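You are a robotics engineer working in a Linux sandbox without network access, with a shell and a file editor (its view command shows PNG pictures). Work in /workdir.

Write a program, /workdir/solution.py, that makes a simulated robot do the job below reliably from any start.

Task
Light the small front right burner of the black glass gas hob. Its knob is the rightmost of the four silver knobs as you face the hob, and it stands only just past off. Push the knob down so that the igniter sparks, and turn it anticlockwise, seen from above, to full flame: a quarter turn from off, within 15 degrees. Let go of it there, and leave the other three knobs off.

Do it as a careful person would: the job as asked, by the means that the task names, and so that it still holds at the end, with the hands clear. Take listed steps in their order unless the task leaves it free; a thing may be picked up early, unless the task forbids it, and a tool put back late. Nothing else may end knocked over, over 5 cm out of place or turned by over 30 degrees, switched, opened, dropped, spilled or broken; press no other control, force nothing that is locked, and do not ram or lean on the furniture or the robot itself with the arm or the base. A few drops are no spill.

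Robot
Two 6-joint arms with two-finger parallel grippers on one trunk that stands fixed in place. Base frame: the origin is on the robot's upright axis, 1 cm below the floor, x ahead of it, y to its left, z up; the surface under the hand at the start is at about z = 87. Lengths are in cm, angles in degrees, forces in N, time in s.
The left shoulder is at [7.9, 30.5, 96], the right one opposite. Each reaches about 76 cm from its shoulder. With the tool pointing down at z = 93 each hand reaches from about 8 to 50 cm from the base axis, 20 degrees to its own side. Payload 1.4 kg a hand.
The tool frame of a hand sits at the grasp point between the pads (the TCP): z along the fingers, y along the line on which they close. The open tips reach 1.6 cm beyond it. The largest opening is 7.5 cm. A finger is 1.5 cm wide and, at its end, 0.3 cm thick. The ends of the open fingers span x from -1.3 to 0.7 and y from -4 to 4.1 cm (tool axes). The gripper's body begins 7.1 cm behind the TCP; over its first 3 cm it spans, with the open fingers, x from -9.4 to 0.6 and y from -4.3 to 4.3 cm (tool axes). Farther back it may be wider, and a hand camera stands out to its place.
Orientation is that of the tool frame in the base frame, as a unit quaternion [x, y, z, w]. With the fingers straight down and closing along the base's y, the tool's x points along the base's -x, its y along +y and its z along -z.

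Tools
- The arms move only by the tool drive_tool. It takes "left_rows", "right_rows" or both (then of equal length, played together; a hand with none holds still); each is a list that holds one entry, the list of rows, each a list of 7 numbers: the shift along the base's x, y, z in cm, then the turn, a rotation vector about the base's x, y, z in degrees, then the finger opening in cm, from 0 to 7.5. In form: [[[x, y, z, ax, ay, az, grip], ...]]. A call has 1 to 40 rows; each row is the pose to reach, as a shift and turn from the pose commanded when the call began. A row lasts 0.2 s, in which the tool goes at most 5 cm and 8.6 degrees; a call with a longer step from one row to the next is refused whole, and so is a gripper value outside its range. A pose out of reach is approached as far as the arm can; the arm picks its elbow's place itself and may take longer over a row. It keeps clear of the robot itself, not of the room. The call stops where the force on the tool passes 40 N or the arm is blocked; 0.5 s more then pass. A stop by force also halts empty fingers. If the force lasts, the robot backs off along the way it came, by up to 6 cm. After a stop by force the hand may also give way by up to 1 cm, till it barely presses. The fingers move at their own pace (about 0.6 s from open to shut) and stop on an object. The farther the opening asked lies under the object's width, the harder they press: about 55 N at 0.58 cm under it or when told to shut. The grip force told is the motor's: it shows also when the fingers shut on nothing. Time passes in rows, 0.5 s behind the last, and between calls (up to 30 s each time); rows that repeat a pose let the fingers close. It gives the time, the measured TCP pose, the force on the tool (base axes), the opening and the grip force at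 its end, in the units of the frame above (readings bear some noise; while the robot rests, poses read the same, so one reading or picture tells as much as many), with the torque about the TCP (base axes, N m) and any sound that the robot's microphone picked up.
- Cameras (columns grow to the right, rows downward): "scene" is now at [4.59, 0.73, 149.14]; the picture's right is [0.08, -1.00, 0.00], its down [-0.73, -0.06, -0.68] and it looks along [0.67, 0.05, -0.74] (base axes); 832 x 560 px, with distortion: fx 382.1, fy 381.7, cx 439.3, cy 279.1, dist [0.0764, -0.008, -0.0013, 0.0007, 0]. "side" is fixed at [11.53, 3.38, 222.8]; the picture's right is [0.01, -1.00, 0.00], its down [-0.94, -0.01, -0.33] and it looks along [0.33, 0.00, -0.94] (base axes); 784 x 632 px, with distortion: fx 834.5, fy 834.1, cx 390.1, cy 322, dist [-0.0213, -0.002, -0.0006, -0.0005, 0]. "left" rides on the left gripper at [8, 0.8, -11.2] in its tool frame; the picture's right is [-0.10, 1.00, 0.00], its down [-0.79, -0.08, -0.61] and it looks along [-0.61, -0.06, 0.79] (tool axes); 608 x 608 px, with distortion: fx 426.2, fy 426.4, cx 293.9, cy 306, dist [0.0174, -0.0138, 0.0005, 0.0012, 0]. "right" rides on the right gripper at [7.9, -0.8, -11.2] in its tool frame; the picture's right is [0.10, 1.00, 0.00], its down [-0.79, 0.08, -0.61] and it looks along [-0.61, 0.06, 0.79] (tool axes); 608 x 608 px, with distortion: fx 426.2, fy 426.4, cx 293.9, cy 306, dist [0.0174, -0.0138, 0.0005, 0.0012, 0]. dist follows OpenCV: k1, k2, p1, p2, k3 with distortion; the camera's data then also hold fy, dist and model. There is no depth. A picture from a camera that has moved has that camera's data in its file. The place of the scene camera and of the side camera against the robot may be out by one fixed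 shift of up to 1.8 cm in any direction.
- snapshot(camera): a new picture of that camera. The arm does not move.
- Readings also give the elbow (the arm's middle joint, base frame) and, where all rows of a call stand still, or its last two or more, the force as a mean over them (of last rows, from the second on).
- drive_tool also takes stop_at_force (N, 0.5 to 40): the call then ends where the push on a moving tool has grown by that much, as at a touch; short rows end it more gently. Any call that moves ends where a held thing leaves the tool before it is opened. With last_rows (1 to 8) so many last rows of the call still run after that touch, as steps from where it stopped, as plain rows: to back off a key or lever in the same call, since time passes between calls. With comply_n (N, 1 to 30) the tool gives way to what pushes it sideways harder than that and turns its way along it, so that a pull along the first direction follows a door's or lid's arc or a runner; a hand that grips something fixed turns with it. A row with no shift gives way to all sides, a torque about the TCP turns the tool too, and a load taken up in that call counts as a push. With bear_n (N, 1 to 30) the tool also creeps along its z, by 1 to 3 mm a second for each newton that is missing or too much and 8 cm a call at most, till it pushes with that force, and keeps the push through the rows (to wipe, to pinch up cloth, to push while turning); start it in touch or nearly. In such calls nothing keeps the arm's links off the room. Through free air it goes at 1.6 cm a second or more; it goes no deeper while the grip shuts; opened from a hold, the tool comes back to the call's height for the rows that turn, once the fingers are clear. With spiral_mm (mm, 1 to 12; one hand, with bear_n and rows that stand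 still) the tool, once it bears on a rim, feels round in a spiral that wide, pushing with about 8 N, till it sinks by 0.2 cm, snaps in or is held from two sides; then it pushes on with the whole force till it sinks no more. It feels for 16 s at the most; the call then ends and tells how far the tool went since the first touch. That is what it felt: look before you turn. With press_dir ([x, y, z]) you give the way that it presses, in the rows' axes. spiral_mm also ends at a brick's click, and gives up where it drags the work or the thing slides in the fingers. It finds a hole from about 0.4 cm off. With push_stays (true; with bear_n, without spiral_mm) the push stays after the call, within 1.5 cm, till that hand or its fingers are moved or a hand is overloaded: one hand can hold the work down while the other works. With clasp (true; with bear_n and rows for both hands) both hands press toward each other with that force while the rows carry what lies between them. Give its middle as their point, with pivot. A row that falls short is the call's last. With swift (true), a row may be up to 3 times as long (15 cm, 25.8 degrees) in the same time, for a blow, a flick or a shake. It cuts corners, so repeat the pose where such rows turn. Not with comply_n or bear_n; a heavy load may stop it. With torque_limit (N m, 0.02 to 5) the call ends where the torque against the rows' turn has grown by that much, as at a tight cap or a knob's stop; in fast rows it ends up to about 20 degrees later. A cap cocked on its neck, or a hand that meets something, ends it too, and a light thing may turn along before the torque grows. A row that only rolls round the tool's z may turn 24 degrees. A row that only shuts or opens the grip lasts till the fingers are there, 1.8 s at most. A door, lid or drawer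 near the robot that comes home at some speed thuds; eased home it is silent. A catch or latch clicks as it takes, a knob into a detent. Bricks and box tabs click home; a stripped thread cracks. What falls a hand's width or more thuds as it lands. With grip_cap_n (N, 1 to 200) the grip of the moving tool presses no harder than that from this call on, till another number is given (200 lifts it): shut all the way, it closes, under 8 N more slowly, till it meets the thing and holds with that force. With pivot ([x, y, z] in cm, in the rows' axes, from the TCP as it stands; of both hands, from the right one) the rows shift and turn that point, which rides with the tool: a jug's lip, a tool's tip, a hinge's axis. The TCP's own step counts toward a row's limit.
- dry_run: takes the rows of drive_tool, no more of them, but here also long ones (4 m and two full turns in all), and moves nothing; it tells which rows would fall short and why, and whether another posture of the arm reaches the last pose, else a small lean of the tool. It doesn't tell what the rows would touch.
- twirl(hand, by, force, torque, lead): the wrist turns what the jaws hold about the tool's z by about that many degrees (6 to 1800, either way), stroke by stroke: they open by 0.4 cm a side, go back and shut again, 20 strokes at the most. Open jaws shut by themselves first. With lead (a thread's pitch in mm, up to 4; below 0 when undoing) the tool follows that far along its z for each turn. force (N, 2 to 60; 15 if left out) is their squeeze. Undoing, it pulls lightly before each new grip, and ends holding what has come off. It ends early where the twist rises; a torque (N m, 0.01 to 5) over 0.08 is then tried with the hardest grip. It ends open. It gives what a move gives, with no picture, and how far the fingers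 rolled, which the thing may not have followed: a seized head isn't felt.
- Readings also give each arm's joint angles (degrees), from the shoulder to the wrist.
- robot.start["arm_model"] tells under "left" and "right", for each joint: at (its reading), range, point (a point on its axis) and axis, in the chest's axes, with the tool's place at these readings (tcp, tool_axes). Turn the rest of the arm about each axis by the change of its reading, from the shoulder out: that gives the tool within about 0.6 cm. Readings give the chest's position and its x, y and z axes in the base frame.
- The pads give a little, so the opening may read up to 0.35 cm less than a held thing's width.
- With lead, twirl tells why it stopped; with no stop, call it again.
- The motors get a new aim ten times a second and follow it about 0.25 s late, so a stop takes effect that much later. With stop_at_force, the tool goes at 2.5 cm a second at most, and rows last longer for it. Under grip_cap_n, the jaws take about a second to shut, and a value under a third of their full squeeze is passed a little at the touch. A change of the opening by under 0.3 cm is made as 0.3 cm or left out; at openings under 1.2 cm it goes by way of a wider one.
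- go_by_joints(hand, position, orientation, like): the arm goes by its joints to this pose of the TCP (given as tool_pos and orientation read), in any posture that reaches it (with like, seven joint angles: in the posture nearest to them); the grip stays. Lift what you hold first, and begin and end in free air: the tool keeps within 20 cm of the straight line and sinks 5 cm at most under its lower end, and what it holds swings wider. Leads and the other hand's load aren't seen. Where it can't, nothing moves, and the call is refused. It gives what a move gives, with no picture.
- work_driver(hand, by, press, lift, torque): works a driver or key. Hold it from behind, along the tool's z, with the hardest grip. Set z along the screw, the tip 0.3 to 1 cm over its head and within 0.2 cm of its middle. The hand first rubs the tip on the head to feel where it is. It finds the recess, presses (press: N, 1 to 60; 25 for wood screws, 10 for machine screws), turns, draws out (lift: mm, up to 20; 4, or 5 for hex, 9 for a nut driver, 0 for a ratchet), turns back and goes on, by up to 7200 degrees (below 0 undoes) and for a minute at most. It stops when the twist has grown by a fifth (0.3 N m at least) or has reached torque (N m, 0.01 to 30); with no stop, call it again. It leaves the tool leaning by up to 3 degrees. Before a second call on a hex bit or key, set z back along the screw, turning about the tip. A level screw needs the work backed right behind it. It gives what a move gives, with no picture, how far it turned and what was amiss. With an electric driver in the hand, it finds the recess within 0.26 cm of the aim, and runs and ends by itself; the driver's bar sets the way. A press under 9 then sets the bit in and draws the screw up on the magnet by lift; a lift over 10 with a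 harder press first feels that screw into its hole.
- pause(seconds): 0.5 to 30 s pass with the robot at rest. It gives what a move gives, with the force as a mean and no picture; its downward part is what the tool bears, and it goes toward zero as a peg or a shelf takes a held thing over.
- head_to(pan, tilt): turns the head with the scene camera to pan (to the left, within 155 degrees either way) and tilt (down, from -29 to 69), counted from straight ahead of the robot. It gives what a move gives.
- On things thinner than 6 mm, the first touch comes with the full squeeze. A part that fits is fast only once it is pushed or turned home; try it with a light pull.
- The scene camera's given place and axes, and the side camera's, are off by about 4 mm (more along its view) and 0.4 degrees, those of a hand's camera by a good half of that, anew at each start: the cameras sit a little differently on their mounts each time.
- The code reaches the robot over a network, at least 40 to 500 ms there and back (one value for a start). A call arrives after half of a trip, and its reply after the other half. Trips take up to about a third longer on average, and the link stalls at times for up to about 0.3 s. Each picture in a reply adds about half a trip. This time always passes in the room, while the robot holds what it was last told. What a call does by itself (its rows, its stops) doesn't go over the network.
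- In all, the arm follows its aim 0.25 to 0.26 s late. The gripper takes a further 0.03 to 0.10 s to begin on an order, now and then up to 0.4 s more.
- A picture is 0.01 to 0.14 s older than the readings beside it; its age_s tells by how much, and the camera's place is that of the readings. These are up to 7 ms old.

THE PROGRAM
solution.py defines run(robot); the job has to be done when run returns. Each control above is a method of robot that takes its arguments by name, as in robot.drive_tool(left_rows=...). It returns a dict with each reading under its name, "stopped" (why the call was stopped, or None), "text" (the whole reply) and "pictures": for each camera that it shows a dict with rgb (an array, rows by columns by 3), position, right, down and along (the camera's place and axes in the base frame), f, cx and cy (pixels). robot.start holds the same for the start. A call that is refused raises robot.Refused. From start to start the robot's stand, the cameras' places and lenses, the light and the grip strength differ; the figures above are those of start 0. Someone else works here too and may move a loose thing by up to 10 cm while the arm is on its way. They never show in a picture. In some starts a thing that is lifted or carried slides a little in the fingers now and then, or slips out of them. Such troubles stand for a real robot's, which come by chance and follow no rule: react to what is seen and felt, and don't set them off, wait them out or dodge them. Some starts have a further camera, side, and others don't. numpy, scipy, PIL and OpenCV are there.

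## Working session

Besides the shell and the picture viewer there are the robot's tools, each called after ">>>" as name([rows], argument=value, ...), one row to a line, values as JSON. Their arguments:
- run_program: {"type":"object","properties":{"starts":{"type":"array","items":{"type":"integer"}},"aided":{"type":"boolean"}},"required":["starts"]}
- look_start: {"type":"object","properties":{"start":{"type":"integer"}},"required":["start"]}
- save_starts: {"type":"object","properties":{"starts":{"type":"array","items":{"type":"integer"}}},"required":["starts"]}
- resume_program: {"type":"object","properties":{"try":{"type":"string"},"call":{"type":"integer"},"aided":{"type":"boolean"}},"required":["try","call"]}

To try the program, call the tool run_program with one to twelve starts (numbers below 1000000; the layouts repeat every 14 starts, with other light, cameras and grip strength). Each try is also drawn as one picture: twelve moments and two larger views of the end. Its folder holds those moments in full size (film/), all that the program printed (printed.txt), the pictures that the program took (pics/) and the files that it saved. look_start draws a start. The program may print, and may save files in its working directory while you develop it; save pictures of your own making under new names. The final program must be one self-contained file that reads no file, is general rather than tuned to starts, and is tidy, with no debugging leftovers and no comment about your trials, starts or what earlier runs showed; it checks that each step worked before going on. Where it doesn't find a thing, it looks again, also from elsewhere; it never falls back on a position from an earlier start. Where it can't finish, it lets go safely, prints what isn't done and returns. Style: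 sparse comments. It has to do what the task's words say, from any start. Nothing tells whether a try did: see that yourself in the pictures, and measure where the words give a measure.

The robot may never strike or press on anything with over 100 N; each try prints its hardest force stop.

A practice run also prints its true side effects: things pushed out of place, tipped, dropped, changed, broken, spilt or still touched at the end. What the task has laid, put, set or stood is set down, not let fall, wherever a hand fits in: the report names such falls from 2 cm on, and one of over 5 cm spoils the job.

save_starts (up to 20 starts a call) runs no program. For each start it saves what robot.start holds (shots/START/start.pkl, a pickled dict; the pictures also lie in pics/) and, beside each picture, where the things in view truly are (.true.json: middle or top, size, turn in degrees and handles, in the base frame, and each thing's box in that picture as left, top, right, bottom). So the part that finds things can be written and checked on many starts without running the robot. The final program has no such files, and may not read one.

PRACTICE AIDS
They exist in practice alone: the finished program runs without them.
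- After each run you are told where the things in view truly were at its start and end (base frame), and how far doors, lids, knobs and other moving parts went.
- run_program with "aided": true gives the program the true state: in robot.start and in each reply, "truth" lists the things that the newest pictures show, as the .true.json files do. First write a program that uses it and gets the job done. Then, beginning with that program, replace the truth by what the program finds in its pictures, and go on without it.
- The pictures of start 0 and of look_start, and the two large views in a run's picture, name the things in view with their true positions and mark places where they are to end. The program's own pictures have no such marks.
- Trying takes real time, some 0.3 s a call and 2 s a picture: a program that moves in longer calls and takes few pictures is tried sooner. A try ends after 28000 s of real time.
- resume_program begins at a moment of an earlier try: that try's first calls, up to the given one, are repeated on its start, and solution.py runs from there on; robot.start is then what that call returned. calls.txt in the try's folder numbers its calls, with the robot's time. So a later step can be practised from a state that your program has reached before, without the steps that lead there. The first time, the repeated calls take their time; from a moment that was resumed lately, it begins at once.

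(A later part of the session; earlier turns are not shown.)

View /workdir/m.png

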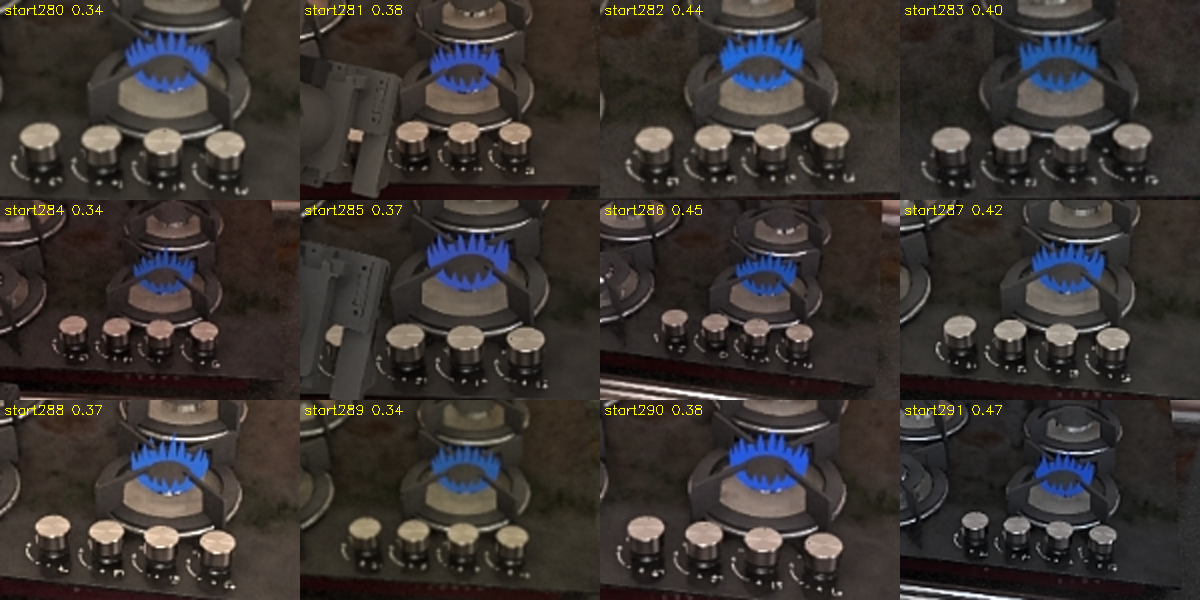

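View /workdir/runs/018_start281/film.png

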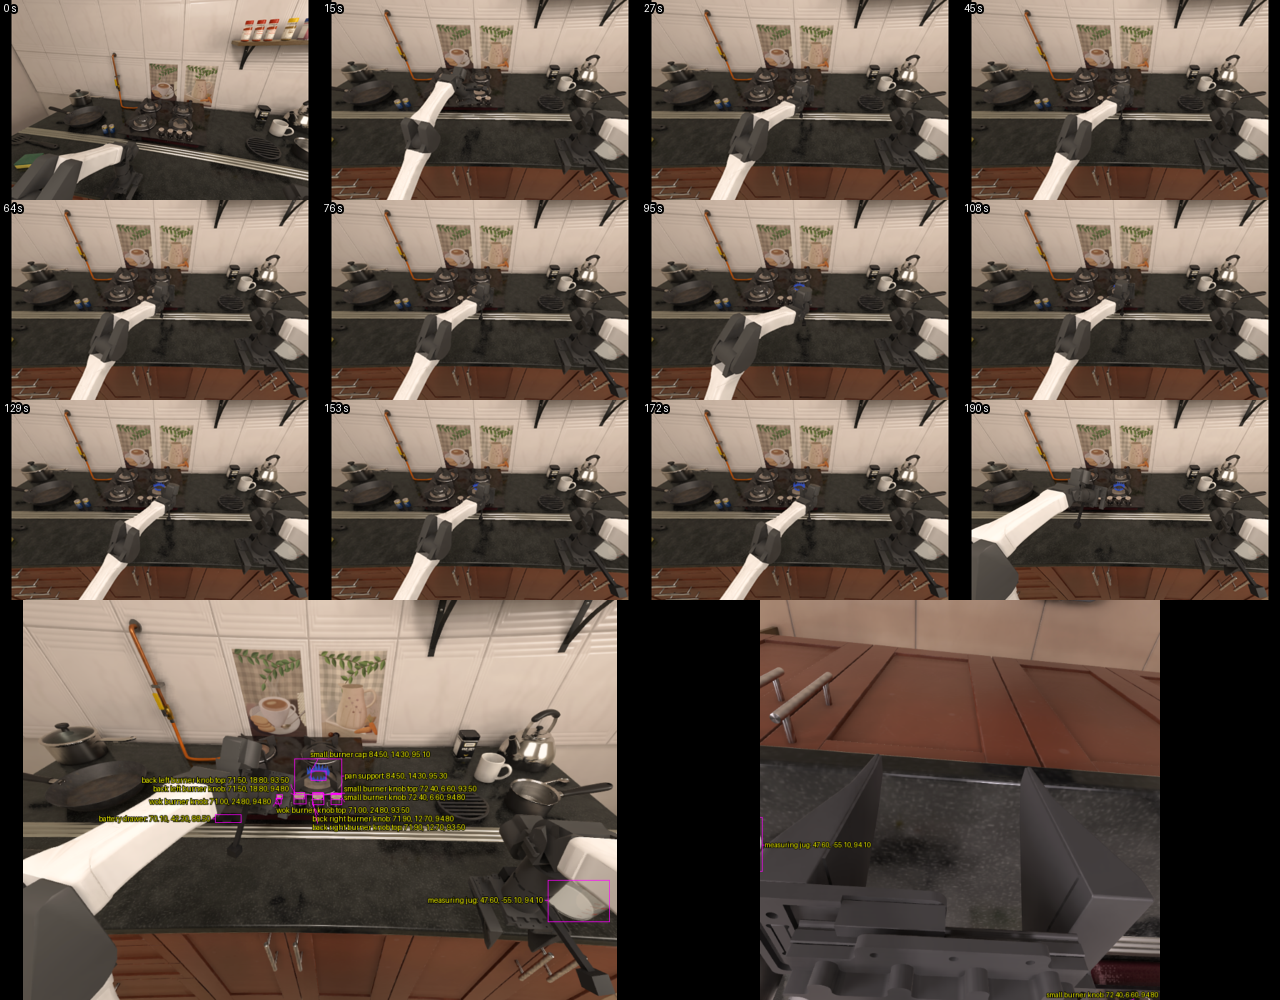

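>>> run_program(starts=[292,293,5141,17783,40021,90410,123457,250006,377779,512345,700011,999983])

```text
start 292: the program ran to its end; ended at 153 s after 75 calls; force stops 0; side effects: none; picture: runs/019_start292/film.png
truly, at the start (base frame, cm): small burner knob middle [70.5, -0.3, 93.1], turned to 12.0 degrees (shut 0.0, open 180.0); measuring jug middle [41.0, -60.0, 92.5], turned -90.0 degrees; battery drawer middle [70.9, 35.4, 86.9], slid to 0.0 (shut 0.0, open 8.2); wok burner knob top middle [70.5, 17.9, 91.8], slid to -0.0 (shut 0.0, open 0.3); wok burner knob middle [70.5, 17.9, 93.1], turned to 0.0 degrees (shut 0.0, open 180.0); back left burner knob top middle [70.5, 11.8, 91.8], slid to -0.0 (shut 0.0, open 0.3); back left burner knob middle [70.5, 11.8, 93.1], turned to 0.0 degrees (shut 0.0, open 180.0); back right burner knob top middle [70.5, 5.7, 91.8], slid to -0.0 (shut 0.0, open 0.3); back right burner knob middle [70.5, 5.7, 93.1], turned to 0.0 degrees (shut 0.0, open 180.0); trivet middle [76.5, -45.6, 86.1], turned -90.0 degrees; large pan support middle [79.5, 34.1, 93.8], turned -91.0 degrees; wok burner crown middle [79.5, 34.1, 93.7], turned -90.0 degrees; ring-shaped outer burner cap middle [79.5, 34.1, 94.2], turned -90.0 degrees; wok burner cap middle [79.5, 34.1, 94.7], turned -90.0 degrees; left middle cupboard door middle [36.0, 30.2, 48.0], turned to 0.0 degrees (shut 0.0, open 108.0); battery middle [71.7, 55.4, 88.3], turned -100.0 degrees
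truly, at the end (base frame, cm): small burner knob middle [70.5, -0.3, 93.1], turned to 90.1 degrees (shut 0.0, open 180.0); small burner knob top middle [70.5, -0.3, 91.8], slid to -0.0 (shut 0.0, open 0.3); back right burner knob middle [70.5, 5.7, 93.1], turned to 0.0 degrees (shut 0.0, open 180.0); back right burner knob top middle [70.5, 5.7, 91.8], slid to -0.0 (shut 0.0, open 0.3); wok burner knob middle [70.5, 17.9, 93.1], turned to 0.0 degrees (shut 0.0, open 180.0); battery drawer middle [70.9, 35.4, 86.9], slid to 0.0 (shut 0.0, open 8.2); wok burner knob top middle [70.5, 17.9, 91.8], slid to -0.0 (shut 0.0, open 0.3); back left burner knob middle [70.5, 11.8, 93.1], turned to 0.0 degrees (shut 0.0, open 180.0); back left burner knob top middle [70.5, 11.8, 91.8], slid to -0.0 (shut 0.0, open 0.3); wok burner cap middle [79.5, 34.1, 94.7], turned -90.0 degrees; ring-shaped outer burner cap middle [79.5, 34.1, 94.2], turned -90.0 degrees; wok burner crown middle [79.5, 34.1, 93.7], turned -90.0 degrees; large pan support middle [79.5, 34.1, 93.8], turned -91.0 degrees; small burner cap middle [83.1, 6.4, 93.5], turned -90.0 degrees; pan support middle [83.1, 6.4, 93.6], turned -91.0 degrees; small burner crown middle [83.1, 6.4, 92.8], turned -90.0 degrees
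truly, parts that move: small burner knob turns from 0 (shut) to 180 (open) degrees: 12 at the start, 12 to 90.1 on the way, 90.1 at the end; battery drawer slides from 0 (shut) to 82 (open) mm: 0 at the start, 0 to 0 on the way, 0 at the end; wok burner knob top slides from 0 (shut) to 3 (open) mm: -0 at the start, -0 to -0 on the way, -0 at the end; wok burner knob turns from 0 (shut) to 180 (open) degrees: 0 at the start, 0 to 0 on the way, 0 at the end; back left burner knob top slides from 0 (shut) to 3 (open) mm: -0 at the start, -0 to -0 on the way, -0 at the end; back left burner knob turns from 0 (shut) to 180 (open) degrees: 0 at the start, 0 to 0 on the way, 0 at the end; back right burner knob top slides from 0 (shut) to 3 (open) mm: -0 at the start, -0 to -0 on the way, -0 at the end; back right burner knob turns from 0 (shut) to 180 (open) degrees: 0 at the start, 0 to 0 on the way, 0 at the end
The burner is lit and its knob stands at 88 degrees.

start 293: the program ran to its end; ended at 148 s after 76 calls; force stops 0; side effects: none; picture: runs/019_start293/film.png
truly, at the start (base frame, cm): small burner knob middle [70.7, 1.4, 93.2], turned to 12.0 degrees (shut 0.0, open 180.0); measuring jug middle [42.8, -59.0, 92.6], turned -89.0 degrees; battery drawer middle [70.2, 37.1, 86.9], slid to 0.0 (shut 0.0, open 8.2); wok burner knob top middle [70.3, 19.6, 91.9], slid to -0.0 (shut 0.0, open 0.3); wok burner knob middle [70.3, 19.6, 93.2], turned to 0.0 degrees (shut 0.0, open 180.0); back left burner knob top middle [70.4, 13.5, 91.9], slid to -0.0 (shut 0.0, open 0.3); back left burner knob middle [70.4, 13.5, 93.2], turned to 0.0 degrees (shut 0.0, open 180.0); back right burner knob top middle [70.5, 7.5, 91.9], slid to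 -0.0 (shut 0.0, open 0.3); back right burner knob middle [70.5, 7.5, 93.2], turned to 0.0 degrees (shut 0.0, open 180.0); large pan support middle [78.9, 36.1, 93.9], turned -90.0 degrees; wok burner crown middle [78.9, 36.1, 93.7], turned -89.0 degrees; ring-shaped outer burner cap middle [78.9, 36.1, 94.3], turned -89.0 degrees; wok burner cap middle [78.9, 36.1, 94.8], turned -89.0 degrees; trivet middle [77.9, -43.7, 86.2], turned -89.0 degrees; battery middle [70.5, 57.2, 88.4], turned -99.0 degrees; left middle cupboard door middle [35.5, 31.0, 48.0], turned to 0.0 degrees (shut 0.0, open 108.0)
truly, at the end (base frame, cm): small burner knob middle [70.7, 1.4, 93.2], turned to 90.0 degrees (shut 0.0, open 180.0); small burner knob top middle [70.7, 1.4, 91.9], slid to -0.0 (shut 0.0, open 0.3); back right burner knob middle [70.5, 7.5, 93.2], turned to 0.0 degrees (shut 0.0, open 180.0); wok burner knob middle [70.3, 19.6, 93.2], turned to 0.0 degrees (shut 0.0, open 180.0); wok burner knob top middle [70.3, 19.6, 91.9], slid to -0.0 (shut 0.0, open 0.3); battery drawer middle [70.2, 37.1, 86.9], slid to 0.0 (shut 0.0, open 8.2); back right burner knob top middle [70.5, 7.5, 91.9], slid to -0.0 (shut 0.0, open 0.3); back left burner knob middle [70.4, 13.5, 93.2], turned to 0.0 degrees (shut 0.0, open 180.0); back left burner knob top middle [70.4, 13.5, 91.9], slid to -0.0 (shut 0.0, open 0.3); wok burner cap middle [78.9, 36.1, 94.8], turned -89.0 degrees; ring-shaped outer burner cap middle [78.9, 36.1, 94.3], turned -89.0 degrees; wok burner crown middle [78.9, 36.1, 93.7], turned -89.0 degrees; large pan support middle [78.9, 36.1, 93.9], turned -90.0 degrees; trivet middle [77.9, -43.7, 86.2], turned -89.0 degrees; small burner cap middle [83.1, 8.4,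 93.6], turned -89.0 degrees; pan support middle [83.1, 8.4, 93.7], turned -90.0 degrees
truly, parts that move: small burner knob turns from 0 (shut) to 180 (open) degrees: 12 at the start, 12 to 90 on the way, 90 at the end; battery drawer slides from 0 (shut) to 82 (open) mm: 0 at the start, 0 to 0 on the way, 0 at the end; wok burner knob top slides from 0 (shut) to 3 (open) mm: -0 at the start, -0 to -0 on the way, -0 at the end; wok burner knob turns from 0 (shut) to 180 (open) degrees: 0 at the start, 0 to 0 on the way, 0 at the end; back left burner knob top slides from 0 (shut) to 3 (open) mm: -0 at the start, -0 to -0 on the way, -0 at the end; back left burner knob turns from 0 (shut) to 180 (open) degrees: 0 at the start, 0 to 0 on the way, 0 at the end; back right burner knob top slides from 0 (shut) to 3 (open) mm: -0 at the start, -0 to -0 on the way, -0 at the end; back right burner knob turns from 0 (shut) to 180 (open) degrees: 0 at the start, 0 to 0 on the way, 0 at the end
The burner is lit and its knob stands at 89 degrees.

start 5141: the program ran to its end; ended at 153 s after 73 calls; force stops 0; side effects: none; picture: runs/019_start5141/film.png
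truly, at the start (base frame, cm): small burner knob middle [74.8, -2.0, 94.9], turned to 12.0 degrees (shut 0.0, open 180.0); left middle cupboard door middle [36.9, 24.1, 49.7], turned to 0.0 degrees (shut 0.0, open 108.0); battery drawer middle [70.9, 33.5, 88.6], slid to 0.0 (shut 0.0, open 8.2); measuring jug middle [52.9, -64.8, 94.2], turned -83.0 degrees; left right cupboard door middle [45.3, -44.7, 49.7], turned to 0.0 degrees (shut 0.0, open 108.0); wok burner knob top middle [72.6, 16.2, 93.6], slid to -0.0 (shut 0.0, open 0.3); wok burner knob middle [72.6, 16.2, 94.9], turned to 0.0 degrees (shut 0.0, open 180.0); right middle cupboard door middle [41.1, -10.1, 49.7], turned to 0.0 degrees (shut 0.0, open 108.0)
truly, at the end (base frame, cm): small burner knob middle [74.8, -2.0, 94.9], turned to 89.9 degrees (shut 0.0, open 180.0); small burner knob top middle [74.8, -2.0, 93.6], slid to -0.0 (shut 0.0, open 0.3); back right burner knob middle [74.1, 4.1, 94.9], turned to 0.0 degrees (shut 0.0, open 180.0); back right burner knob top middle [74.1, 4.1, 93.6], slid to -0.0 (shut 0.0, open 0.3); back left burner knob middle [73.4, 10.1, 94.9], turned to 0.0 degrees (shut 0.0, open 180.0); back left burner knob top middle [73.4, 10.1, 93.6], slid to -0.0 (shut 0.0, open 0.3); battery drawer middle [70.9, 33.6, 88.6], slid to 0.0 (shut 0.0, open 8.2); wok burner knob middle [72.6, 16.2, 94.9], turned to 0.0 degrees (shut 0.0, open 180.0); wok burner knob top middle [72.6, 16.2, 93.6], slid to -0.0 (shut 0.0, open 0.3); small burner cap middle [86.5, 6.3, 95.3], turned -83.0 degrees; pan support middle [86.5, 6.3, 95.4], turned -84.0 degrees; small burner crown middle [86.5, 6.3, 94.6], turned -83.0 degrees
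truly, parts that move: small burner knob turns from 0 (shut) to 180 (open) degrees: 12 at the start, 12 to 89.9 on the way, 89.9 at the end; left middle cupboard door turns from 0 (shut) to 108 (open) degrees: 0 at the start, 0 to 0 on the way, 0 at the end; battery drawer slides from 0 (shut) to 82 (open) mm: 0 at the start, 0 to 0 on the way, 0 at the end; left right cupboard door turns from 0 (shut) to 108 (open) degrees: 0 at the start, 0 to 0 on the way, 0 at the end; wok burner knob top slides from 0 (shut) to 3 (open) mm: -0 at the start, -0 to -0 on the way, -0 at the end; wok burner knob turns from 0 (shut) to 180 (open) degrees: 0 at the start, 0 to 0 on the way, 0 at the end; right middle cupboard door turns from 0 (shut) to 108 (open) degrees: 0 at the start, 0 to 0 on the way, 0 at the end; small burner knob top slides from 0 (shut) to 3 (open) mm: -0 at the start, -0 to 3 on the way, -0 at the end
The burner is lit and its knob stands at 88 degrees.

start 17783: the program ran to its end; ended at 201 s after 93 calls; force stops 0; side effects: none; picture: runs/019_start17783/film.png
truly, at the start (base frame, cm): small burner knob middle [74.8, -2.0, 94.9], turned to 12.0 degrees (shut 0.0, open 180.0); left middle cupboard door middle [36.9, 24.1, 49.7], turned to 0.0 degrees (shut 0.0, open 108.0); battery drawer middle [70.9, 33.5, 88.6], slid to 0.0 (shut 0.0, open 8.2); measuring jug middle [52.9, -64.8, 94.2], turned -83.0 degrees; left right cupboard door middle [45.3, -44.7, 49.7], turned to 0.0 degrees (shut 0.0, open 108.0); wok burner knob top middle [72.6, 16.2, 93.6], slid to -0.0 (shut 0.0, open 0.3); wok burner knob middle [72.6, 16.2, 94.9], turned to 0.0 degrees (shut 0.0, open 180.0); right middle cupboard door middle [41.1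, -10.1, 49.7], turned to 0.0 degrees (shut 0.0, open 108.0)
truly, at the end (base frame, cm): small burner knob middle [74.8, -2.0, 94.9], turned to 90.1 degrees (shut 0.0, open 180.0); small burner knob top middle [74.8, -2.0, 93.6], slid to -0.0 (shut 0.0, open 0.3); back right burner knob middle [74.1, 4.1, 94.9], turned to 0.0 degrees (shut 0.0, open 180.0); back right burner knob top middle [74.1, 4.1, 93.6], slid to -0.0 (shut 0.0, open 0.3); back left burner knob middle [73.4, 10.1, 94.9], turned to 0.0 degrees (shut 0.0, open 180.0); back left burner knob top middle [73.4, 10.1, 93.6], slid to -0.0 (shut 0.0, open 0.3); battery drawer middle [70.9, 33.6, 88.6], slid to 0.0 (shut 0.0, open 8.2); wok burner knob middle [72.6, 16.2, 94.9], turned to 0.0 degrees (shut 0.0, open 180.0); wok burner knob top middle [72.6, 16.2, 93.6], slid to -0.0 (shut 0.0, open 0.3); small burner cap middle [86.5, 6.3, 95.3], turned -83.0 degrees; pan support middle [86.5, 6.3, 95.4], turned -84.0 degrees; small burner crown middle [86.5, 6.3, 94.6], turned -83.0 degrees
truly, parts that move: small burner knob turns from 0 (shut) to 180 (open) degrees: 12 at the start, 12 to 90.1 on the way, 90.1 at the end; left middle cupboard door turns from 0 (shut) to 108 (open) degrees: 0 at the start, 0 to 0 on the way, 0 at the end; battery drawer slides from 0 (shut) to 82 (open) mm: 0 at the start, 0 to 0 on the way, 0 at the end; left right cupboard door turns from 0 (shut) to 108 (open) degrees: 0 at the start, 0 to 0 on the way, 0 at the end; wok burner knob top slides from 0 (shut) to 3 (open) mm: -0 at the start, -0 to -0 on the way, -0 at the end; wok burner knob turns from 0 (shut) to 180 (open) degrees: 0 at the start, 0 to 0 on the way, 0 at the end; right middle cupboard door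 turns from 0 (shut) to 108 (open) degrees: 0 at the start, 0 to 0 on the way, 0 at the end; small burner knob top slides from 0 (shut) to 3 (open) mm: -0 at the start, -0 to 3 on the way, -0 at the end
The burner is lit and its knob stands at 88 degrees.

start 40021: the program ran to its end; ended at 167 s after 78 calls; force stops 0; side effects: none; picture: runs/019_start40021/film.png
truly, at the start (base frame, cm): small burner knob middle [68.8, -0.2, 94.1], turned to 12.0 degrees (shut 0.0, open 180.0); battery drawer middle [68.8, 35.5, 87.8], slid to 0.0 (shut 0.0, open 8.2); wok burner knob top middle [68.6, 18.1, 92.8], slid to -0.0 (shut 0.0, open 0.3); wok burner knob middle [68.6, 18.1, 94.1], turned to 0.0 degrees (shut 0.0, open 180.0); back left burner knob top middle [68.7, 12.0, 92.8], slid to -0.0 (shut 0.0, open 0.3); back left burner knob middle [68.7, 12.0, 94.1], turned to 0.0 degrees (shut 0.0, open 180.0); back right burner knob top middle [68.7, 5.9, 92.8], slid to -0.0 (shut 0.0, open 0.3); back right burner knob middle [68.7, 5.9, 94.1], turned to 0.0 degrees (shut 0.0, open 180.0); large pan support middle [77.4, 34.4, 94.8], turned -90.0 degrees; wok burner crown middle [77.4, 34.4, 94.6], turned -89.0 degrees; trivet middle [75.4, -45.4, 87.2], turned -89.0 degrees; ring-shaped outer burner cap middle [77.4, 34.4, 95.2], turned -89.0 degrees; wok burner cap middle [77.4, 34.4, 95.7], turned -89.0 degrees; battery middle [69.4, 55.6, 89.3], turned -99.0 degrees; left middle cupboard door middle [34.0, 29.9, 48.9], turned to 0.0 degrees (shut 0.0, open 108.0); battery middle [67.8, 60.1, 89.3], turned -74.0 degrees
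truly, at the end (base frame, cm): small burner knob middle [68.8, -0.2, 94.1], turned to 90.0 degrees (shut 0.0, open 180.0); small burner knob top middle [68.8, -0.2, 92.8], slid to -0.0 (shut 0.0, open 0.3); back right burner knob middle [68.7, 5.9, 94.1], turned to 0.0 degrees (shut 0.0, open 180.0); back right burner knob top middle [68.7, 5.9, 92.8], slid to -0.0 (shut 0.0, open 0.3); battery drawer middle [68.8, 35.5, 87.8], slid to 0.0 (shut 0.0, open 8.2); wok burner knob middle [68.6, 18.1, 94.1], turned to 0.0 degrees (shut 0.0, open 180.0); wok burner knob top middle [68.6, 18.1, 92.8], slid to -0.0 (shut 0.0, open 0.3); back left burner knob middle [68.7, 12.0, 94.1], turned to 0.0 degrees (shut 0.0, open 180.0); back left burner knob top middle [68.7, 12.0, 92.8], slid to -0.0 (shut 0.0, open 0.3); wok burner cap middle [77.4, 34.4, 95.7], turned -89.0 degrees; ring-shaped outer burner cap middle [77.4, 34.4, 95.2], turned -89.0 degrees; wok burner crown middle [77.4, 34.4, 94.6], turned -89.0 degrees; large pan support middle [77.4, 34.4, 94.8], turned -90.0 degrees; small burner cap middle [81.3, 6.7, 94.6], turned -89.0 degrees; pan support middle [81.3, 6.7, 94.6], turned -91.0 degrees; small burner crown middle [81.3, 6.7, 93.9], turned -89.0 degrees
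truly, parts that move: small burner knob turns from 0 (shut) to 180 (open) degrees: 12 at the start, 11.9 to 90 on the way, 90 at the end; battery drawer slides from 0 (shut) to 82 (open) mm: 0 at the start, 0 to 0 on the way, 0 at the end; wok burner knob top slides from 0 (shut) to 3 (open) mm: -0 at the start, -0 to -0 on the way, -0 at the end; wok burner knob turns from 0 (shut) to 180 (open) degrees: 0 at the start, 0 to 0 on the way, 0 at the end; back left burner knob top slides from 0 (shut) to 3 (open) mm: -0 at the start, -0 to -0 on the way, -0 at the end; back left burner knob turns from 0 (shut) to 180 (open) degrees: 0 at the start, 0 to 0 on the way, 0 at the end; back right burner knob top slides from 0 (shut) to 3 (open) mm: -0 at the start, -0 to -0 on the way, -0 at the end; back right burner knob turns from 0 (shut) to 180 (open) degrees: 0 at the start, 0 to 0 on the way, 0 at the end
The burner is lit and its knob stands at 88 degrees.

start 90410: the program ran to its end; ended at 138 s after 76 calls; force stops 0; side effects: none; picture: runs/019_start90410/film.png
truly, at the start (base frame, cm): small burner knob middle [70.5, -0.3, 93.1], turned to 12.0 degrees (shut 0.0, open 180.0); measuring jug middle [41.0, -60.0, 92.5], turned -90.0 degrees; battery drawer middle [70.9, 35.4, 86.9], slid to 0.0 (shut 0.0, open 8.2); wok burner knob top middle [70.5, 17.9, 91.8], slid to -0.0 (shut 0.0, open 0.3); wok burner knob middle [70.5, 17.9, 93.1], turned to 0.0 degrees (shut 0.0, open 180.0); back left burner knob top middle [70.5, 11.8, 91.8], slid to -0.0 (shut 0.0, open 0.3); back left burner knob middle [70.5, 11.8, 93.1], turned to 0.0 degrees (shut 0.0, open 180.0); back right burner knob top middle [70.5, 5.7, 91.8], slid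 to -0.0 (shut 0.0, open 0.3); back right burner knob middle [70.5, 5.7, 93.1], turned to 0.0 degrees (shut 0.0, open 180.0); trivet middle [76.5, -45.6, 86.1], turned -90.0 degrees; large pan support middle [79.5, 34.1, 93.8], turned -91.0 degrees; wok burner crown middle [79.5, 34.1, 93.7], turned -90.0 degrees; ring-shaped outer burner cap middle [79.5, 34.1, 94.2], turned -90.0 degrees; wok burner cap middle [79.5, 34.1, 94.7], turned -90.0 degrees; left middle cupboard door middle [36.0, 30.2, 48.0], turned to 0.0 degrees (shut 0.0, open 108.0); battery middle [71.7, 55.4, 88.3], turned -100.0 degrees
truly, at the end (base frame, cm): small burner knob middle [70.5, -0.3, 93.1], turned to 89.8 degrees (shut 0.0, open 180.0); small burner knob top middle [70.5, -0.3, 91.8], slid to -0.0 (shut 0.0, open 0.3); back right burner knob middle [70.5, 5.7, 93.1], turned to 0.0 degrees (shut 0.0, open 180.0); back right burner knob top middle [70.5, 5.7, 91.8], slid to -0.0 (shut 0.0, open 0.3); wok burner knob middle [70.5, 17.9, 93.1], turned to 0.0 degrees (shut 0.0, open 180.0); wok burner knob top middle [70.5, 17.9, 91.8], slid to -0.0 (shut 0.0, open 0.3); battery drawer middle [70.9, 35.4, 86.9], slid to 0.0 (shut 0.0, open 8.2); back left burner knob middle [70.5, 11.8, 93.1], turned to 0.0 degrees (shut 0.0, open 180.0); back left burner knob top middle [70.5, 11.8, 91.8], slid to -0.0 (shut 0.0, open 0.3); wok burner cap middle [79.5, 34.1, 94.7], turned -90.0 degrees; ring-shaped outer burner cap middle [79.5, 34.1, 94.2], turned -90.0 degrees; small burner cap middle [83.1, 6.4, 93.5], turned -90.0 degrees; wok burner crown middle [79.5, 34.1, 93.7], turned -90.0 degrees; large pan support middle [79.5, 34.1, 93.8], turned -91.0 degrees; pan support middle [83.1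, 6.4, 93.6], turned -91.0 degrees; small burner crown middle [83.1, 6.4, 92.8], turned -90.0 degrees
truly, parts that move: small burner knob turns from 0 (shut) to 180 (open) degrees: 12 at the start, 12 to 91 on the way, 89.8 at the end; battery drawer slides from 0 (shut) to 82 (open) mm: 0 at the start, 0 to 0 on the way, 0 at the end; wok burner knob top slides from 0 (shut) to 3 (open) mm: -0 at the start, -0 to -0 on the way, -0 at the end; wok burner knob turns from 0 (shut) to 180 (open) degrees: 0 at the start, 0 to 0 on the way, 0 at the end; back left burner knob top slides from 0 (shut) to 3 (open) mm: -0 at the start, -0 to -0 on the way, -0 at the end; back left burner knob turns from 0 (shut) to 180 (open) degrees: 0 at the start, 0 to 0 on the way, 0 at the end; back right burner knob top slides from 0 (shut) to 3 (open) mm: -0 at the start, -0 to -0 on the way, -0 at the end; back right burner knob turns from 0 (shut) to 180 (open) degrees: 0 at the start, 0 to 0 on the way, 0 at the end
The burner is lit and its knob stands at 88 degrees.

start 123457: the program ran to its end; ended at 209 s after 102 calls; force stops 0; side effects: none; picture: runs/019_start123457/film.png
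truly, at the start (base frame, cm): small burner knob middle [71.9, 5.7, 93.4], turned to 12.0 degrees (shut 0.0, open 180.0); measuring jug middle [45.6, -55.4, 92.8], turned -87.0 degrees; wok burner knob top middle [71.0, 24.0, 92.1], slid to -0.0 (shut 0.0, open 0.3); wok burner knob middle [71.0, 24.0, 93.4], turned to 0.0 degrees (shut 0.0, open 180.0); battery drawer middle [70.4, 41.4, 87.1], slid to 0.0 (shut 0.0, open 8.2); back left burner knob top middle [71.3, 17.9, 92.1], slid to -0.0 (shut 0.0, open 0.3); back left burner knob middle [71.3, 17.9, 93.4], turned to 0.0 degrees (shut 0.0, open 180.0); back right burner knob top middle [71.6, 11.8, 92.1], slid to -0.0 (shut 0.0, open 0.3); back right burner knob middle [71.6, 11.8, 93.4], turned to 0.0 degrees (shut 0.0, open 180.0); small burner knob top middle [71.9, 5.7, 92.1], slid to -0.0 (shut 0.0, open 0.3); left right cupboard door middle [39.4, -34.8, 48.2], turned to 0.0 degrees (shut 0.0, open 108.0); left middle cupboard door middle [35.9, 34.4, 48.2], turned to 0.0 degrees (shut 0.0, open 108.0); large pan support middle [79.1, 40.6, 94.1], turned -88.0 degrees; wok burner crown middle [79.1, 40.6, 93.9], turned -87.0 degrees; ring-shaped outer burner cap middle [79.1, 40.6, 94.5], turned -87.0 degrees; wok burner cap middle [79.1, 40.6, 95.0], turned -87.0 degrees
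truly, at the end (base frame, cm): small burner knob middle [71.9, 5.7, 93.4], turned to 89.9 degrees (shut 0.0, open 180.0); back left burner knob middle [71.3, 17.9, 93.4], turned to 0.0 degrees (shut 0.0, open 180.0); wok burner knob middle [71.0, 24.0, 93.4], turned to 0.0 degrees (shut 0.0, open 180.0); back left burner knob top middle [71.3, 17.9, 92.1], slid to -0.0 (shut 0.0, open 0.3); wok burner knob top middle [71.0, 24.0, 92.1], slid to -0.0 (shut 0.0, open 0.3); back right burner knob middle [71.6, 11.8, 93.4], turned to 0.0 degrees (shut 0.0, open 180.0); back right burner knob top middle [71.6, 11.8, 92.1], slid to -0.0 (shut 0.0, open 0.3); measuring jug middle [45.6, -55.4, 92.8], turned -87.0 degrees; small burner knob top middle [71.9, 5.7, 92.1], slid to -0.0 (shut 0.0, open 0.3); battery drawer middle [70.4, 41.4, 87.1], slid to 0.0 (shut 0.0, open 8.2); small burner cap middle [84.1, 13.1, 93.9], turned -87.0 degrees; pan support middle [84.1, 13.1, 93.9], turned -88.0 degrees; small burner crown middle [84.1, 13.1, 93.2], turned -87.0 degrees; large pan support middle [79.1, 40.6, 94.1], turned -88.0 degrees; trivet middle [80.3, -39.2, 86.4], turned -87.0 degrees; gas hob middle [92.6, 25.1, 89.4], turned -87.0 degrees
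truly, parts that move: small burner knob turns from 0 (shut) to 180 (open) degrees: 12 at the start, 11.7 to 89.9 on the way, 89.9 at the end; wok burner knob top slides from 0 (shut) to 3 (open) mm: -0 at the start, -0 to -0 on the way, -0 at the end; wok burner knob turns from 0 (shut) to 180 (open) degrees: 0 at the start, 0 to 0 on the way, 0 at the end; battery drawer slides from 0 (shut) to 82 (open) mm: 0 at the start, 0 to 0 on the way, 0 at the end; back left burner knob top slides from 0 (shut) to 3 (open) mm: -0 at the start, -0 to -0 on the way, -0 at the end; back left burner knob turns from 0 (shut) to 180 (open) degrees: 0 at the start, 0 to 0 on the way, 0 at the end; back right burner knob top slides from 0 (shut) to 3 (open) mm: -0 at the start, -0 to -0 on the way, -0 at the end; back right burner knob turns from 0 (shut) to 180 (open) degrees: 0 at the start, 0 to 0 on the way, 0 at the end
The burner is lit and its knob stands at 88 degrees.

start 250006: the program ran to its end; ended at 141 s after 74 calls; force stops 0; side effects: none; picture: runs/019_start250006/film.png
truly, at the start (base frame, cm): small burner knob middle [71.0, -4.0, 93.8], turned to 12.0 degrees (shut 0.0, open 180.0); measuring jug middle [37.4, -61.4, 93.2], turned -94.0 degrees; battery drawer middle [74.0, 31.6, 87.5], slid to 0.0 (shut 0.0, open 8.2); wok burner knob top middle [72.4, 14.3, 92.5], slid to -0.0 (shut 0.0, open 0.3); wok burner knob middle [72.4, 14.3, 93.8], turned to 0.0 degrees (shut 0.0, open 180.0); back left burner knob top middle [71.9, 8.2, 92.5], slid to -0.0 (shut 0.0, open 0.3); back left burner knob middle [71.9, 8.2, 93.8], turned to 0.0 degrees (shut 0.0, open 180.0); trivet middle [73.9, -49.5, 86.8], turned -94.0 degrees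; small burner knob top middle [71.0, -4.0, 92.5], slid to -0.0 (shut 0.0, open 0.3); left middle cupboard door middle [38.9, 28.9, 48.6], turned to 0.0 degrees (shut 0.0, open 108.0); left right cupboard door middle [33.8, -40.2, 48.6], turned to 0.0 degrees (shut 0.0, open 108.0); battery middle [76.2, 51.6, 89.0], turned -104.0 degrees; back right burner knob top middle [71.5, 2.1, 92.5], slid to -0.0 (shut 0.0, open 0.3); back right burner knob middle [71.5, 2.1, 93.8], turned to 0.0 degrees (shut 0.0, open 180.0); large pan support middle [82.5, 29.8, 94.5], turned -95.0 degrees; wok burner crown middle [82.5, 29.8, 94.3], turned -94.0 degrees
truly, at the end (base frame, cm): small burner knob middle [71.0, -4.0, 93.8], turned to 89.7 degrees (shut 0.0, open 180.0); small burner knob top middle [71.0, -4.0, 92.5], slid to -0.0 (shut 0.0, open 0.3); back right burner knob middle [71.5, 2.1, 93.8], turned to 0.0 degrees (shut 0.0, open 180.0); back right burner knob top middle [71.5, 2.1, 92.5], slid to -0.0 (shut 0.0, open 0.3); back left burner knob middle [71.9, 8.2, 93.8], turned to 0.0 degrees (shut 0.0, open 180.0); battery drawer middle [74.0, 31.6, 87.5], slid to 0.0 (shut 0.0, open 8.2); back left burner knob top middle [71.9, 8.2, 92.5], slid to -0.0 (shut 0.0, open 0.3); wok burner knob middle [72.4, 14.3, 93.8], turned to 0.0 degrees (shut 0.0, open 180.0); wok burner knob top middle [72.4, 14.3, 92.5], slid to -0.0 (shut 0.0, open 0.3); small burner cap middle [84.1, 1.9, 94.2], turned -94.0 degrees; pan support middle [84.1, 1.9, 94.3], turned -95.0 degrees; small burner crown middle [84.1, 1.9, 93.6], turned -94.0 degrees; trivet middle [73.9, -49.5, 86.8], turned -94.0 degrees; wok burner cap middle [82.5, 29.8, 95.4], turned -94.0 degrees; ring-shaped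 outer burner cap middle [82.5, 29.8, 94.9], turned -94.0 degrees; wok burner crown middle [82.5, 29.8, 94.3], turned -94.0 degrees
truly, parts that move: small burner knob turns from 0 (shut) to 180 (open) degrees: 12 at the start, 11.8 to 89.7 on the way, 89.7 at the end; battery drawer slides from 0 (shut) to 82 (open) mm: 0 at the start, 0 to 0 on the way, 0 at the end; wok burner knob top slides from 0 (shut) to 3 (open) mm: -0 at the start, -0 to -0 on the way, -0 at the end; wok burner knob turns from 0 (shut) to 180 (open) degrees: 0 at the start, 0 to 0 on the way, 0 at the end; back left burner knob top slides from 0 (shut) to 3 (open) mm: -0 at the start, -0 to -0 on the way, -0 at the end; back left burner knob turns from 0 (shut) to 180 (open) degrees: 0 at the start, 0 to 0 on the way, 0 at the end; small burner knob top slides from 0 (shut) to 3 (open) mm: -0 at the start, -0 to 3 on the way, -0 at the end; left middle cupboard door turns from 0 (shut) to 108 (open) degrees: 0 at the start, 0 to 0 on the way, 0 at the end
The burner is lit and its knob stands at 88 degrees.

start 377779: the program ran to its end; ended at 191 s after 98 calls; force stops 0; side effects: none; picture: runs/019_start377779/film.png
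truly, at the start (base frame, cm): small burner knob middle [74.8, -2.0, 94.9], turned to 12.0 degrees (shut 0.0, open 180.0); left middle cupboard door middle [36.9, 24.1, 49.7], turned to 0.0 degrees (shut 0.0, open 108.0); battery drawer middle [70.9, 33.5, 88.6], slid to 0.0 (shut 0.0, open 8.2); measuring jug middle [52.9, -64.8, 94.2], turned -83.0 degrees; left right cupboard door middle [45.3, -44.7, 49.7], turned to 0.0 degrees (shut 0.0, open 108.0); wok burner knob top middle [72.6, 16.2, 93.6], slid to -0.0 (shut 0.0, open 0.3); wok burner knob middle [72.6, 16.2, 94.9], turned to 0.0 degrees (shut 0.0, open 180.0); right middle cupboard door middle [41.1, -10.1, 49.7], turned to 0.0 degrees (shut 0.0, open 108.0)
truly, at the end (base frame, cm): small burner knob middle [74.8, -2.0, 94.9], turned to 90.2 degrees (shut 0.0, open 180.0); small burner knob top middle [74.8, -2.0, 93.6], slid to -0.0 (shut 0.0, open 0.3); back right burner knob middle [74.1, 4.1, 94.9], turned to 0.0 degrees (shut 0.0, open 180.0); back right burner knob top middle [74.1, 4.1, 93.6], slid to -0.0 (shut 0.0, open 0.3); back left burner knob middle [73.4, 10.1, 94.9], turned to 0.0 degrees (shut 0.0, open 180.0); back left burner knob top middle [73.4, 10.1, 93.6], slid to -0.0 (shut 0.0, open 0.3); battery drawer middle [70.9, 33.5, 88.6], slid to 0.0 (shut 0.0, open 8.2); wok burner knob middle [72.6, 16.2, 94.9], turned to 0.0 degrees (shut 0.0, open 180.0); wok burner knob top middle [72.6, 16.2, 93.6], slid to -0.0 (shut 0.0, open 0.3); small burner cap middle [86.5, 6.3, 95.3], turned -83.0 degrees; pan support middle [86.5, 6.3, 95.4], turned -84.0 degrees; small burner crown middle [86.5, 6.3, 94.6], turned -83.0 degrees
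truly, parts that move: small burner knob turns from 0 (shut) to 180 (open) degrees: 12 at the start, 12 to 90.2 on the way, 90.2 at the end; left middle cupboard door turns from 0 (shut) to 108 (open) degrees: 0 at the start, 0 to 0 on the way, 0 at the end; battery drawer slides from 0 (shut) to 82 (open) mm: 0 at the start, 0 to 0 on the way, 0 at the end; left right cupboard door turns from 0 (shut) to 108 (open) degrees: 0 at the start, 0 to 0 on the way, 0 at the end; wok burner knob top slides from 0 (shut) to 3 (open) mm: -0 at the start, -0 to -0 on the way, -0 at the end; wok burner knob turns from 0 (shut) to 180 (open) degrees: 0 at the start, 0 to 0 on the way, 0 at the end; right middle cupboard door turns from 0 (shut) to 108 (open) degrees: 0 at the start, 0 to 0 on the way, 0 at the end; small burner knob top slides from 0 (shut) to 3 (open) mm: -0 at the start, -0 to 3 on the way, -0 at the end
The burner is lit and its knob stands at 88 degrees.

start 512345: the program ran to its end; ended at 173 s after 98 calls; force stops 0; side effects: none; picture: runs/019_start512345/film.png
truly, at the start (base frame, cm): small burner knob middle [72.4, 6.6, 94.8], turned to 12.0 degrees (shut 0.0, open 180.0); left middle cupboard door middle [35.7, 34.5, 49.6], turned to 0.0 degrees (shut 0.0, open 108.0); left right cupboard door middle [40.9, -34.7, 49.6], turned to 0.0 degrees (shut 0.0, open 108.0); wok burner knob top middle [71.0, 24.8, 93.5], slid to -0.0 (shut 0.0, open 0.3); wok burner knob middle [71.0, 24.8, 94.8], turned to 0.0 degrees (shut 0.0, open 180.0); battery drawer middle [70.1, 42.3, 88.5], slid to 0.0 (shut 0.0, open 8.2); back left burner knob top middle [71.5, 18.8, 93.5], slid to -0.0 (shut 0.0, open 0.3); back left burner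 knob middle [71.5, 18.8, 94.8], turned to 0.0 degrees (shut 0.0, open 180.0); back right burner knob top middle [71.9, 12.7, 93.5], slid to -0.0 (shut 0.0, open 0.3)
truly, at the end (base frame, cm): small burner knob middle [72.4, 6.6, 94.8], turned to 90.1 degrees (shut 0.0, open 180.0); wok burner knob middle [71.0, 24.8, 94.8], turned to 0.0 degrees (shut 0.0, open 180.0); back left burner knob middle [71.5, 18.8, 94.8], turned to 0.0 degrees (shut 0.0, open 180.0); wok burner knob top middle [71.0, 24.8, 93.5], slid to -0.0 (shut 0.0, open 0.3); back left burner knob top middle [71.5, 18.8, 93.5], slid to -0.0 (shut 0.0, open 0.3); back right burner knob middle [71.9, 12.7, 94.8], turned to 0.0 degrees (shut 0.0, open 180.0); back right burner knob top middle [71.9, 12.7, 93.5], slid to -0.0 (shut 0.0, open 0.3); small burner knob top middle [72.4, 6.6, 93.5], slid to -0.0 (shut 0.0, open 0.3); measuring jug middle [47.6, -55.1, 94.1], turned -86.0 degrees; battery drawer middle [70.1, 42.3, 88.5], slid to 0.0 (shut 0.0, open 8.2); small burner cap middle [84.5, 14.3, 95.1], turned -86.0 degrees; pan support middle [84.5, 14.3, 95.3], turned -87.0 degrees; small burner crown middle [84.5, 14.3, 94.4], turned -86.0 degrees; wok burner cap middle [78.8, 41.7, 96.3], turned -86.0 degrees; ring-shaped outer burner cap middle [78.8, 41.7, 95.8], turned -86.0 degrees; wok burner crown middle [78.8, 41.7, 95.3], turned -86.0 degrees
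truly, parts that move: small burner knob turns from 0 (shut) to 180 (open) degrees: 12 at the start, 12 to 90.1 on the way, 90.1 at the end; left middle cupboard door turns from 0 (shut) to 108 (open) degrees: 0 at the start, 0 to 0 on the way, 0 at the end; left right cupboard door turns from 0 (shut) to 108 (open) degrees: 0 at the start, 0 to 0 on the way, 0 at the end; wok burner knob top slides from 0 (shut) to 3 (open) mm: -0 at the start, -0 to -0 on the way, -0 at the end; wok burner knob turns from 0 (shut) to 180 (open) degrees: 0 at the start, 0 to 0 on the way, 0 at the end; battery drawer slides from 0 (shut) to 82 (open) mm: 0 at the start, 0 to 0 on the way, 0 at the end; back left burner knob top slides from 0 (shut) to 3 (open) mm: -0 at the start, -0 to -0 on the way, -0 at the end; back left burner knob turns from 0 (shut) to 180 (open) degrees: 0 at the start, 0 to 0 on the way, 0 at the end
The burner is lit and its knob stands at 88 degrees.

start 700011: the program ran to its end; ended at 159 s after 80 calls; force stops 0; side effects: none; picture: runs/019_start700011/film.png
truly, at the start (base frame, cm): small burner knob middle [71.2, -5.1, 93.3], turned to 12.0 degrees (shut 0.0, open 180.0); measuring jug middle [37.5, -62.5, 92.7], turned -94.0 degrees; battery drawer middle [74.2, 30.5, 87.0], slid to 0.0 (shut 0.0, open 8.2); wok burner knob top middle [72.5, 13.1, 92.0], slid to -0.0 (shut 0.0, open 0.3); wok burner knob middle [72.5, 13.1, 93.3], turned to 0.0 degrees (shut 0.0, open 180.0); back left burner knob top middle [72.1, 7.1, 92.0], slid to -0.0 (shut 0.0, open 0.3); trivet middle [73.9, -50.6, 86.3], turned -94.0 degrees; back left burner knob middle [72.1, 7.1, 93.3], turned to 0.0 degrees (shut 0.0, open 180.0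); small burner knob top middle [71.2, -5.1, 92.0], slid to -0.0 (shut 0.0, open 0.3); left middle cupboard door middle [39.0, 27.9, 48.1], turned to 0.0 degrees (shut 0.0, open 108.0); left right cupboard door middle [33.9, -41.2, 48.1], turned to 0.0 degrees (shut 0.0, open 108.0); battery middle [76.4, 50.5, 88.5], turned -104.0 degrees; back right burner knob top middle [71.6, 1.0, 92.0], slid to -0.0 (shut 0.0, open 0.3); back right burner knob middle [71.6, 1.0, 93.3], turned to 0.0 degrees (shut 0.0, open 180.0); large pan support middle [82.7, 28.7, 94.0], turned -95.0 degrees; wok burner crown middle [82.7, 28.7, 93.8], turned -94.0 degrees
truly, at the end (base frame, cm): small burner knob middle [71.2, -5.1, 93.3], turned to 90.2 degrees (shut 0.0, open 180.0); small burner knob top middle [71.2, -5.1, 92.0], slid to -0.0 (shut 0.0, open 0.3); back right burner knob middle [71.6, 1.0, 93.3], turned to 0.0 degrees (shut 0.0, open 180.0); back right burner knob top middle [71.6, 1.0, 92.0], slid to -0.0 (shut 0.0, open 0.3); back left burner knob middle [72.1, 7.1, 93.3], turned to 0.0 degrees (shut 0.0, open 180.0); back left burner knob top middle [72.1, 7.1, 92.0], slid to -0.0 (shut 0.0, open 0.3); battery drawer middle [74.2, 30.5, 87.0], slid to 0.0 (shut 0.0, open 8.2); wok burner knob middle [72.5, 13.1, 93.3], turned to 0.0 degrees (shut 0.0, open 180.0); wok burner knob top middle [72.5, 13.1, 92.0], slid to -0.0 (shut 0.0, open 0.3); small burner cap middle [84.2, 0.7, 93.8], turned -94.0 degrees; pan support middle [84.2, 0.7, 93.8], turned -95.0 degrees; small burner crown middle [84.2, 0.7, 93.1], turned -94.0 degrees; trivet middle [73.9, -50.6, 86.3], turned -94.0 degrees; wok burner cap middle [82.7, 28.7, 94.9], turned -94.0 degrees; ring-shaped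 outer burner cap middle [82.7, 28.7, 94.4], turned -94.0 degrees; battery middle [76.4, 50.5, 88.5], turned -104.0 degrees
truly, parts that move: small burner knob turns from 0 (shut) to 180 (open) degrees: 12 at the start, 12 to 90.2 on the way, 90.2 at the end; battery drawer slides from 0 (shut) to 82 (open) mm: 0 at the start, 0 to 0 on the way, 0 at the end; wok burner knob top slides from 0 (shut) to 3 (open) mm: -0 at the start, -0 to -0 on the way, -0 at the end; wok burner knob turns from 0 (shut) to 180 (open) degrees: 0 at the start, 0 to 0 on the way, 0 at the end; back left burner knob top slides from 0 (shut) to 3 (open) mm: -0 at the start, -0 to -0 on the way, -0 at the end; back left burner knob turns from 0 (shut) to 180 (open) degrees: 0 at the start, 0 to 0 on the way, 0 at the end; small burner knob top slides from 0 (shut) to 3 (open) mm: -0 at the start, -0 to 3 on the way, -0 at the end; left middle cupboard door turns from 0 (shut) to 108 (open) degrees: 0 at the start, 0 to 0 on the way, 0 at the end
The burner is lit and its knob stands at 89 degrees.

start 999983: the program ran to its end; ended at 192 s after 103 calls; force stops 0; side effects: none; picture: runs/019_start999983/film.png
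truly, at the start (base frame, cm): small burner knob middle [71.9, 5.7, 93.4], turned to 12.0 degrees (shut 0.0, open 180.0); measuring jug middle [45.6, -55.4, 92.8], turned -87.0 degrees; wok burner knob top middle [71.0, 24.0, 92.1], slid to -0.0 (shut 0.0, open 0.3); wok burner knob middle [71.0, 24.0, 93.4], turned to 0.0 degrees (shut 0.0, open 180.0); battery drawer middle [70.4, 41.4, 87.1], slid to 0.0 (shut 0.0, open 8.2); back left burner knob top middle [71.3, 17.9, 92.1], slid to -0.0 (shut 0.0, open 0.3); back left burner knob middle [71.3, 17.9, 93.4], turned to 0.0 degrees (shut 0.0, open 180.0); back right burner knob top middle [71.6, 11.8, 92.1], slid to -0.0 (shut 0.0, open 0.3); back right burner knob middle [71.6, 11.8, 93.4], turned to 0.0 degrees (shut 0.0, open 180.0); small burner knob top middle [71.9, 5.7, 92.1], slid to -0.0 (shut 0.0, open 0.3); left right cupboard door middle [39.4, -34.8, 48.2], turned to 0.0 degrees (shut 0.0, open 108.0); left middle cupboard door middle [35.9, 34.4, 48.2], turned to 0.0 degrees (shut 0.0, open 108.0); large pan support middle [79.1, 40.6, 94.1], turned -88.0 degrees; wok burner crown middle [79.1, 40.6, 93.9], turned -87.0 degrees; ring-shaped outer burner cap middle [79.1, 40.6, 94.5], turned -87.0 degrees; wok burner cap middle [79.1, 40.6, 95.0], turned -87.0 degrees
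truly, at the end (base frame, cm): small burner knob middle [71.9, 5.7, 93.4], turned to 90.5 degrees (shut 0.0, open 180.0); wok burner knob middle [71.0, 24.0, 93.4], turned to 0.0 degrees (shut 0.0, open 180.0); back left burner knob middle [71.3, 17.9, 93.4], turned to 0.0 degrees (shut 0.0, open 180.0); wok burner knob top middle [71.0, 24.0, 92.1], slid to -0.0 (shut 0.0, open 0.3); back left burner knob top middle [71.3, 17.9, 92.1], slid to -0.0 (shut 0.0, open 0.3); back right burner knob middle [71.6, 11.8, 93.4], turned to 0.0 degrees (shut 0.0, open 180.0); back right burner knob top middle [71.6, 11.8, 92.1], slid to -0.0 (shut 0.0, open 0.3); measuring jug middle [45.6, -55.4, 92.8], turned -87.0 degrees; small burner knob top middle [71.9, 5.7, 92.1], slid to -0.0 (shut 0.0, open 0.3); battery drawer middle [70.4, 41.4, 87.1], slid to 0.0 (shut 0.0, open 8.2); small burner cap middle [84.1, 13.1, 93.9], turned -87.0 degrees; pan support middle [84.1, 13.1, 93.9], turned -88.0 degrees; small burner crown middle [84.1, 13.1, 93.2], turned -87.0 degrees; wok burner cap middle [79.1, 40.6, 95.0], turned -87.0 degrees; ring-shaped outer burner cap middle [79.1, 40.6, 94.5], turned -87.0 degrees; wok burner crown middle [79.1, 40.6, 93.9], turned -87.0 degrees
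truly, parts that move: small burner knob turns from 0 (shut) to 180 (open) degrees: 12 at the start, 12 to 90.6 on the way, 90.5 at the end; wok burner knob top slides from 0 (shut) to 3 (open) mm: -0 at the start, -0 to -0 on the way, -0 at the end; wok burner knob turns from 0 (shut) to 180 (open) degrees: 0 at the start, 0 to 0 on the way, 0 at the end; battery drawer slides from 0 (shut) to 82 (open) mm: 0 at the start, 0 to 0 on the way, 0 at the end; back left burner knob top slides from 0 (shut) to 3 (open) mm: -0 at the start, -0 to -0 on the way, -0 at the end; back left burner knob turns from 0 (shut) to 180 (open) degrees: 0 at the start, 0 to 0 on the way, 0 at the end; back right burner knob top slides from 0 (shut) to 3 (open) mm: -0 at the start, -0 to -0 on the way, -0 at the end; back right burner knob turns from 0 (shut) to 180 (open) degrees: 0 at the start, 0 to 0 on the way, 0 at the end
The burner is lit and its knob stands at 88 degrees.
```

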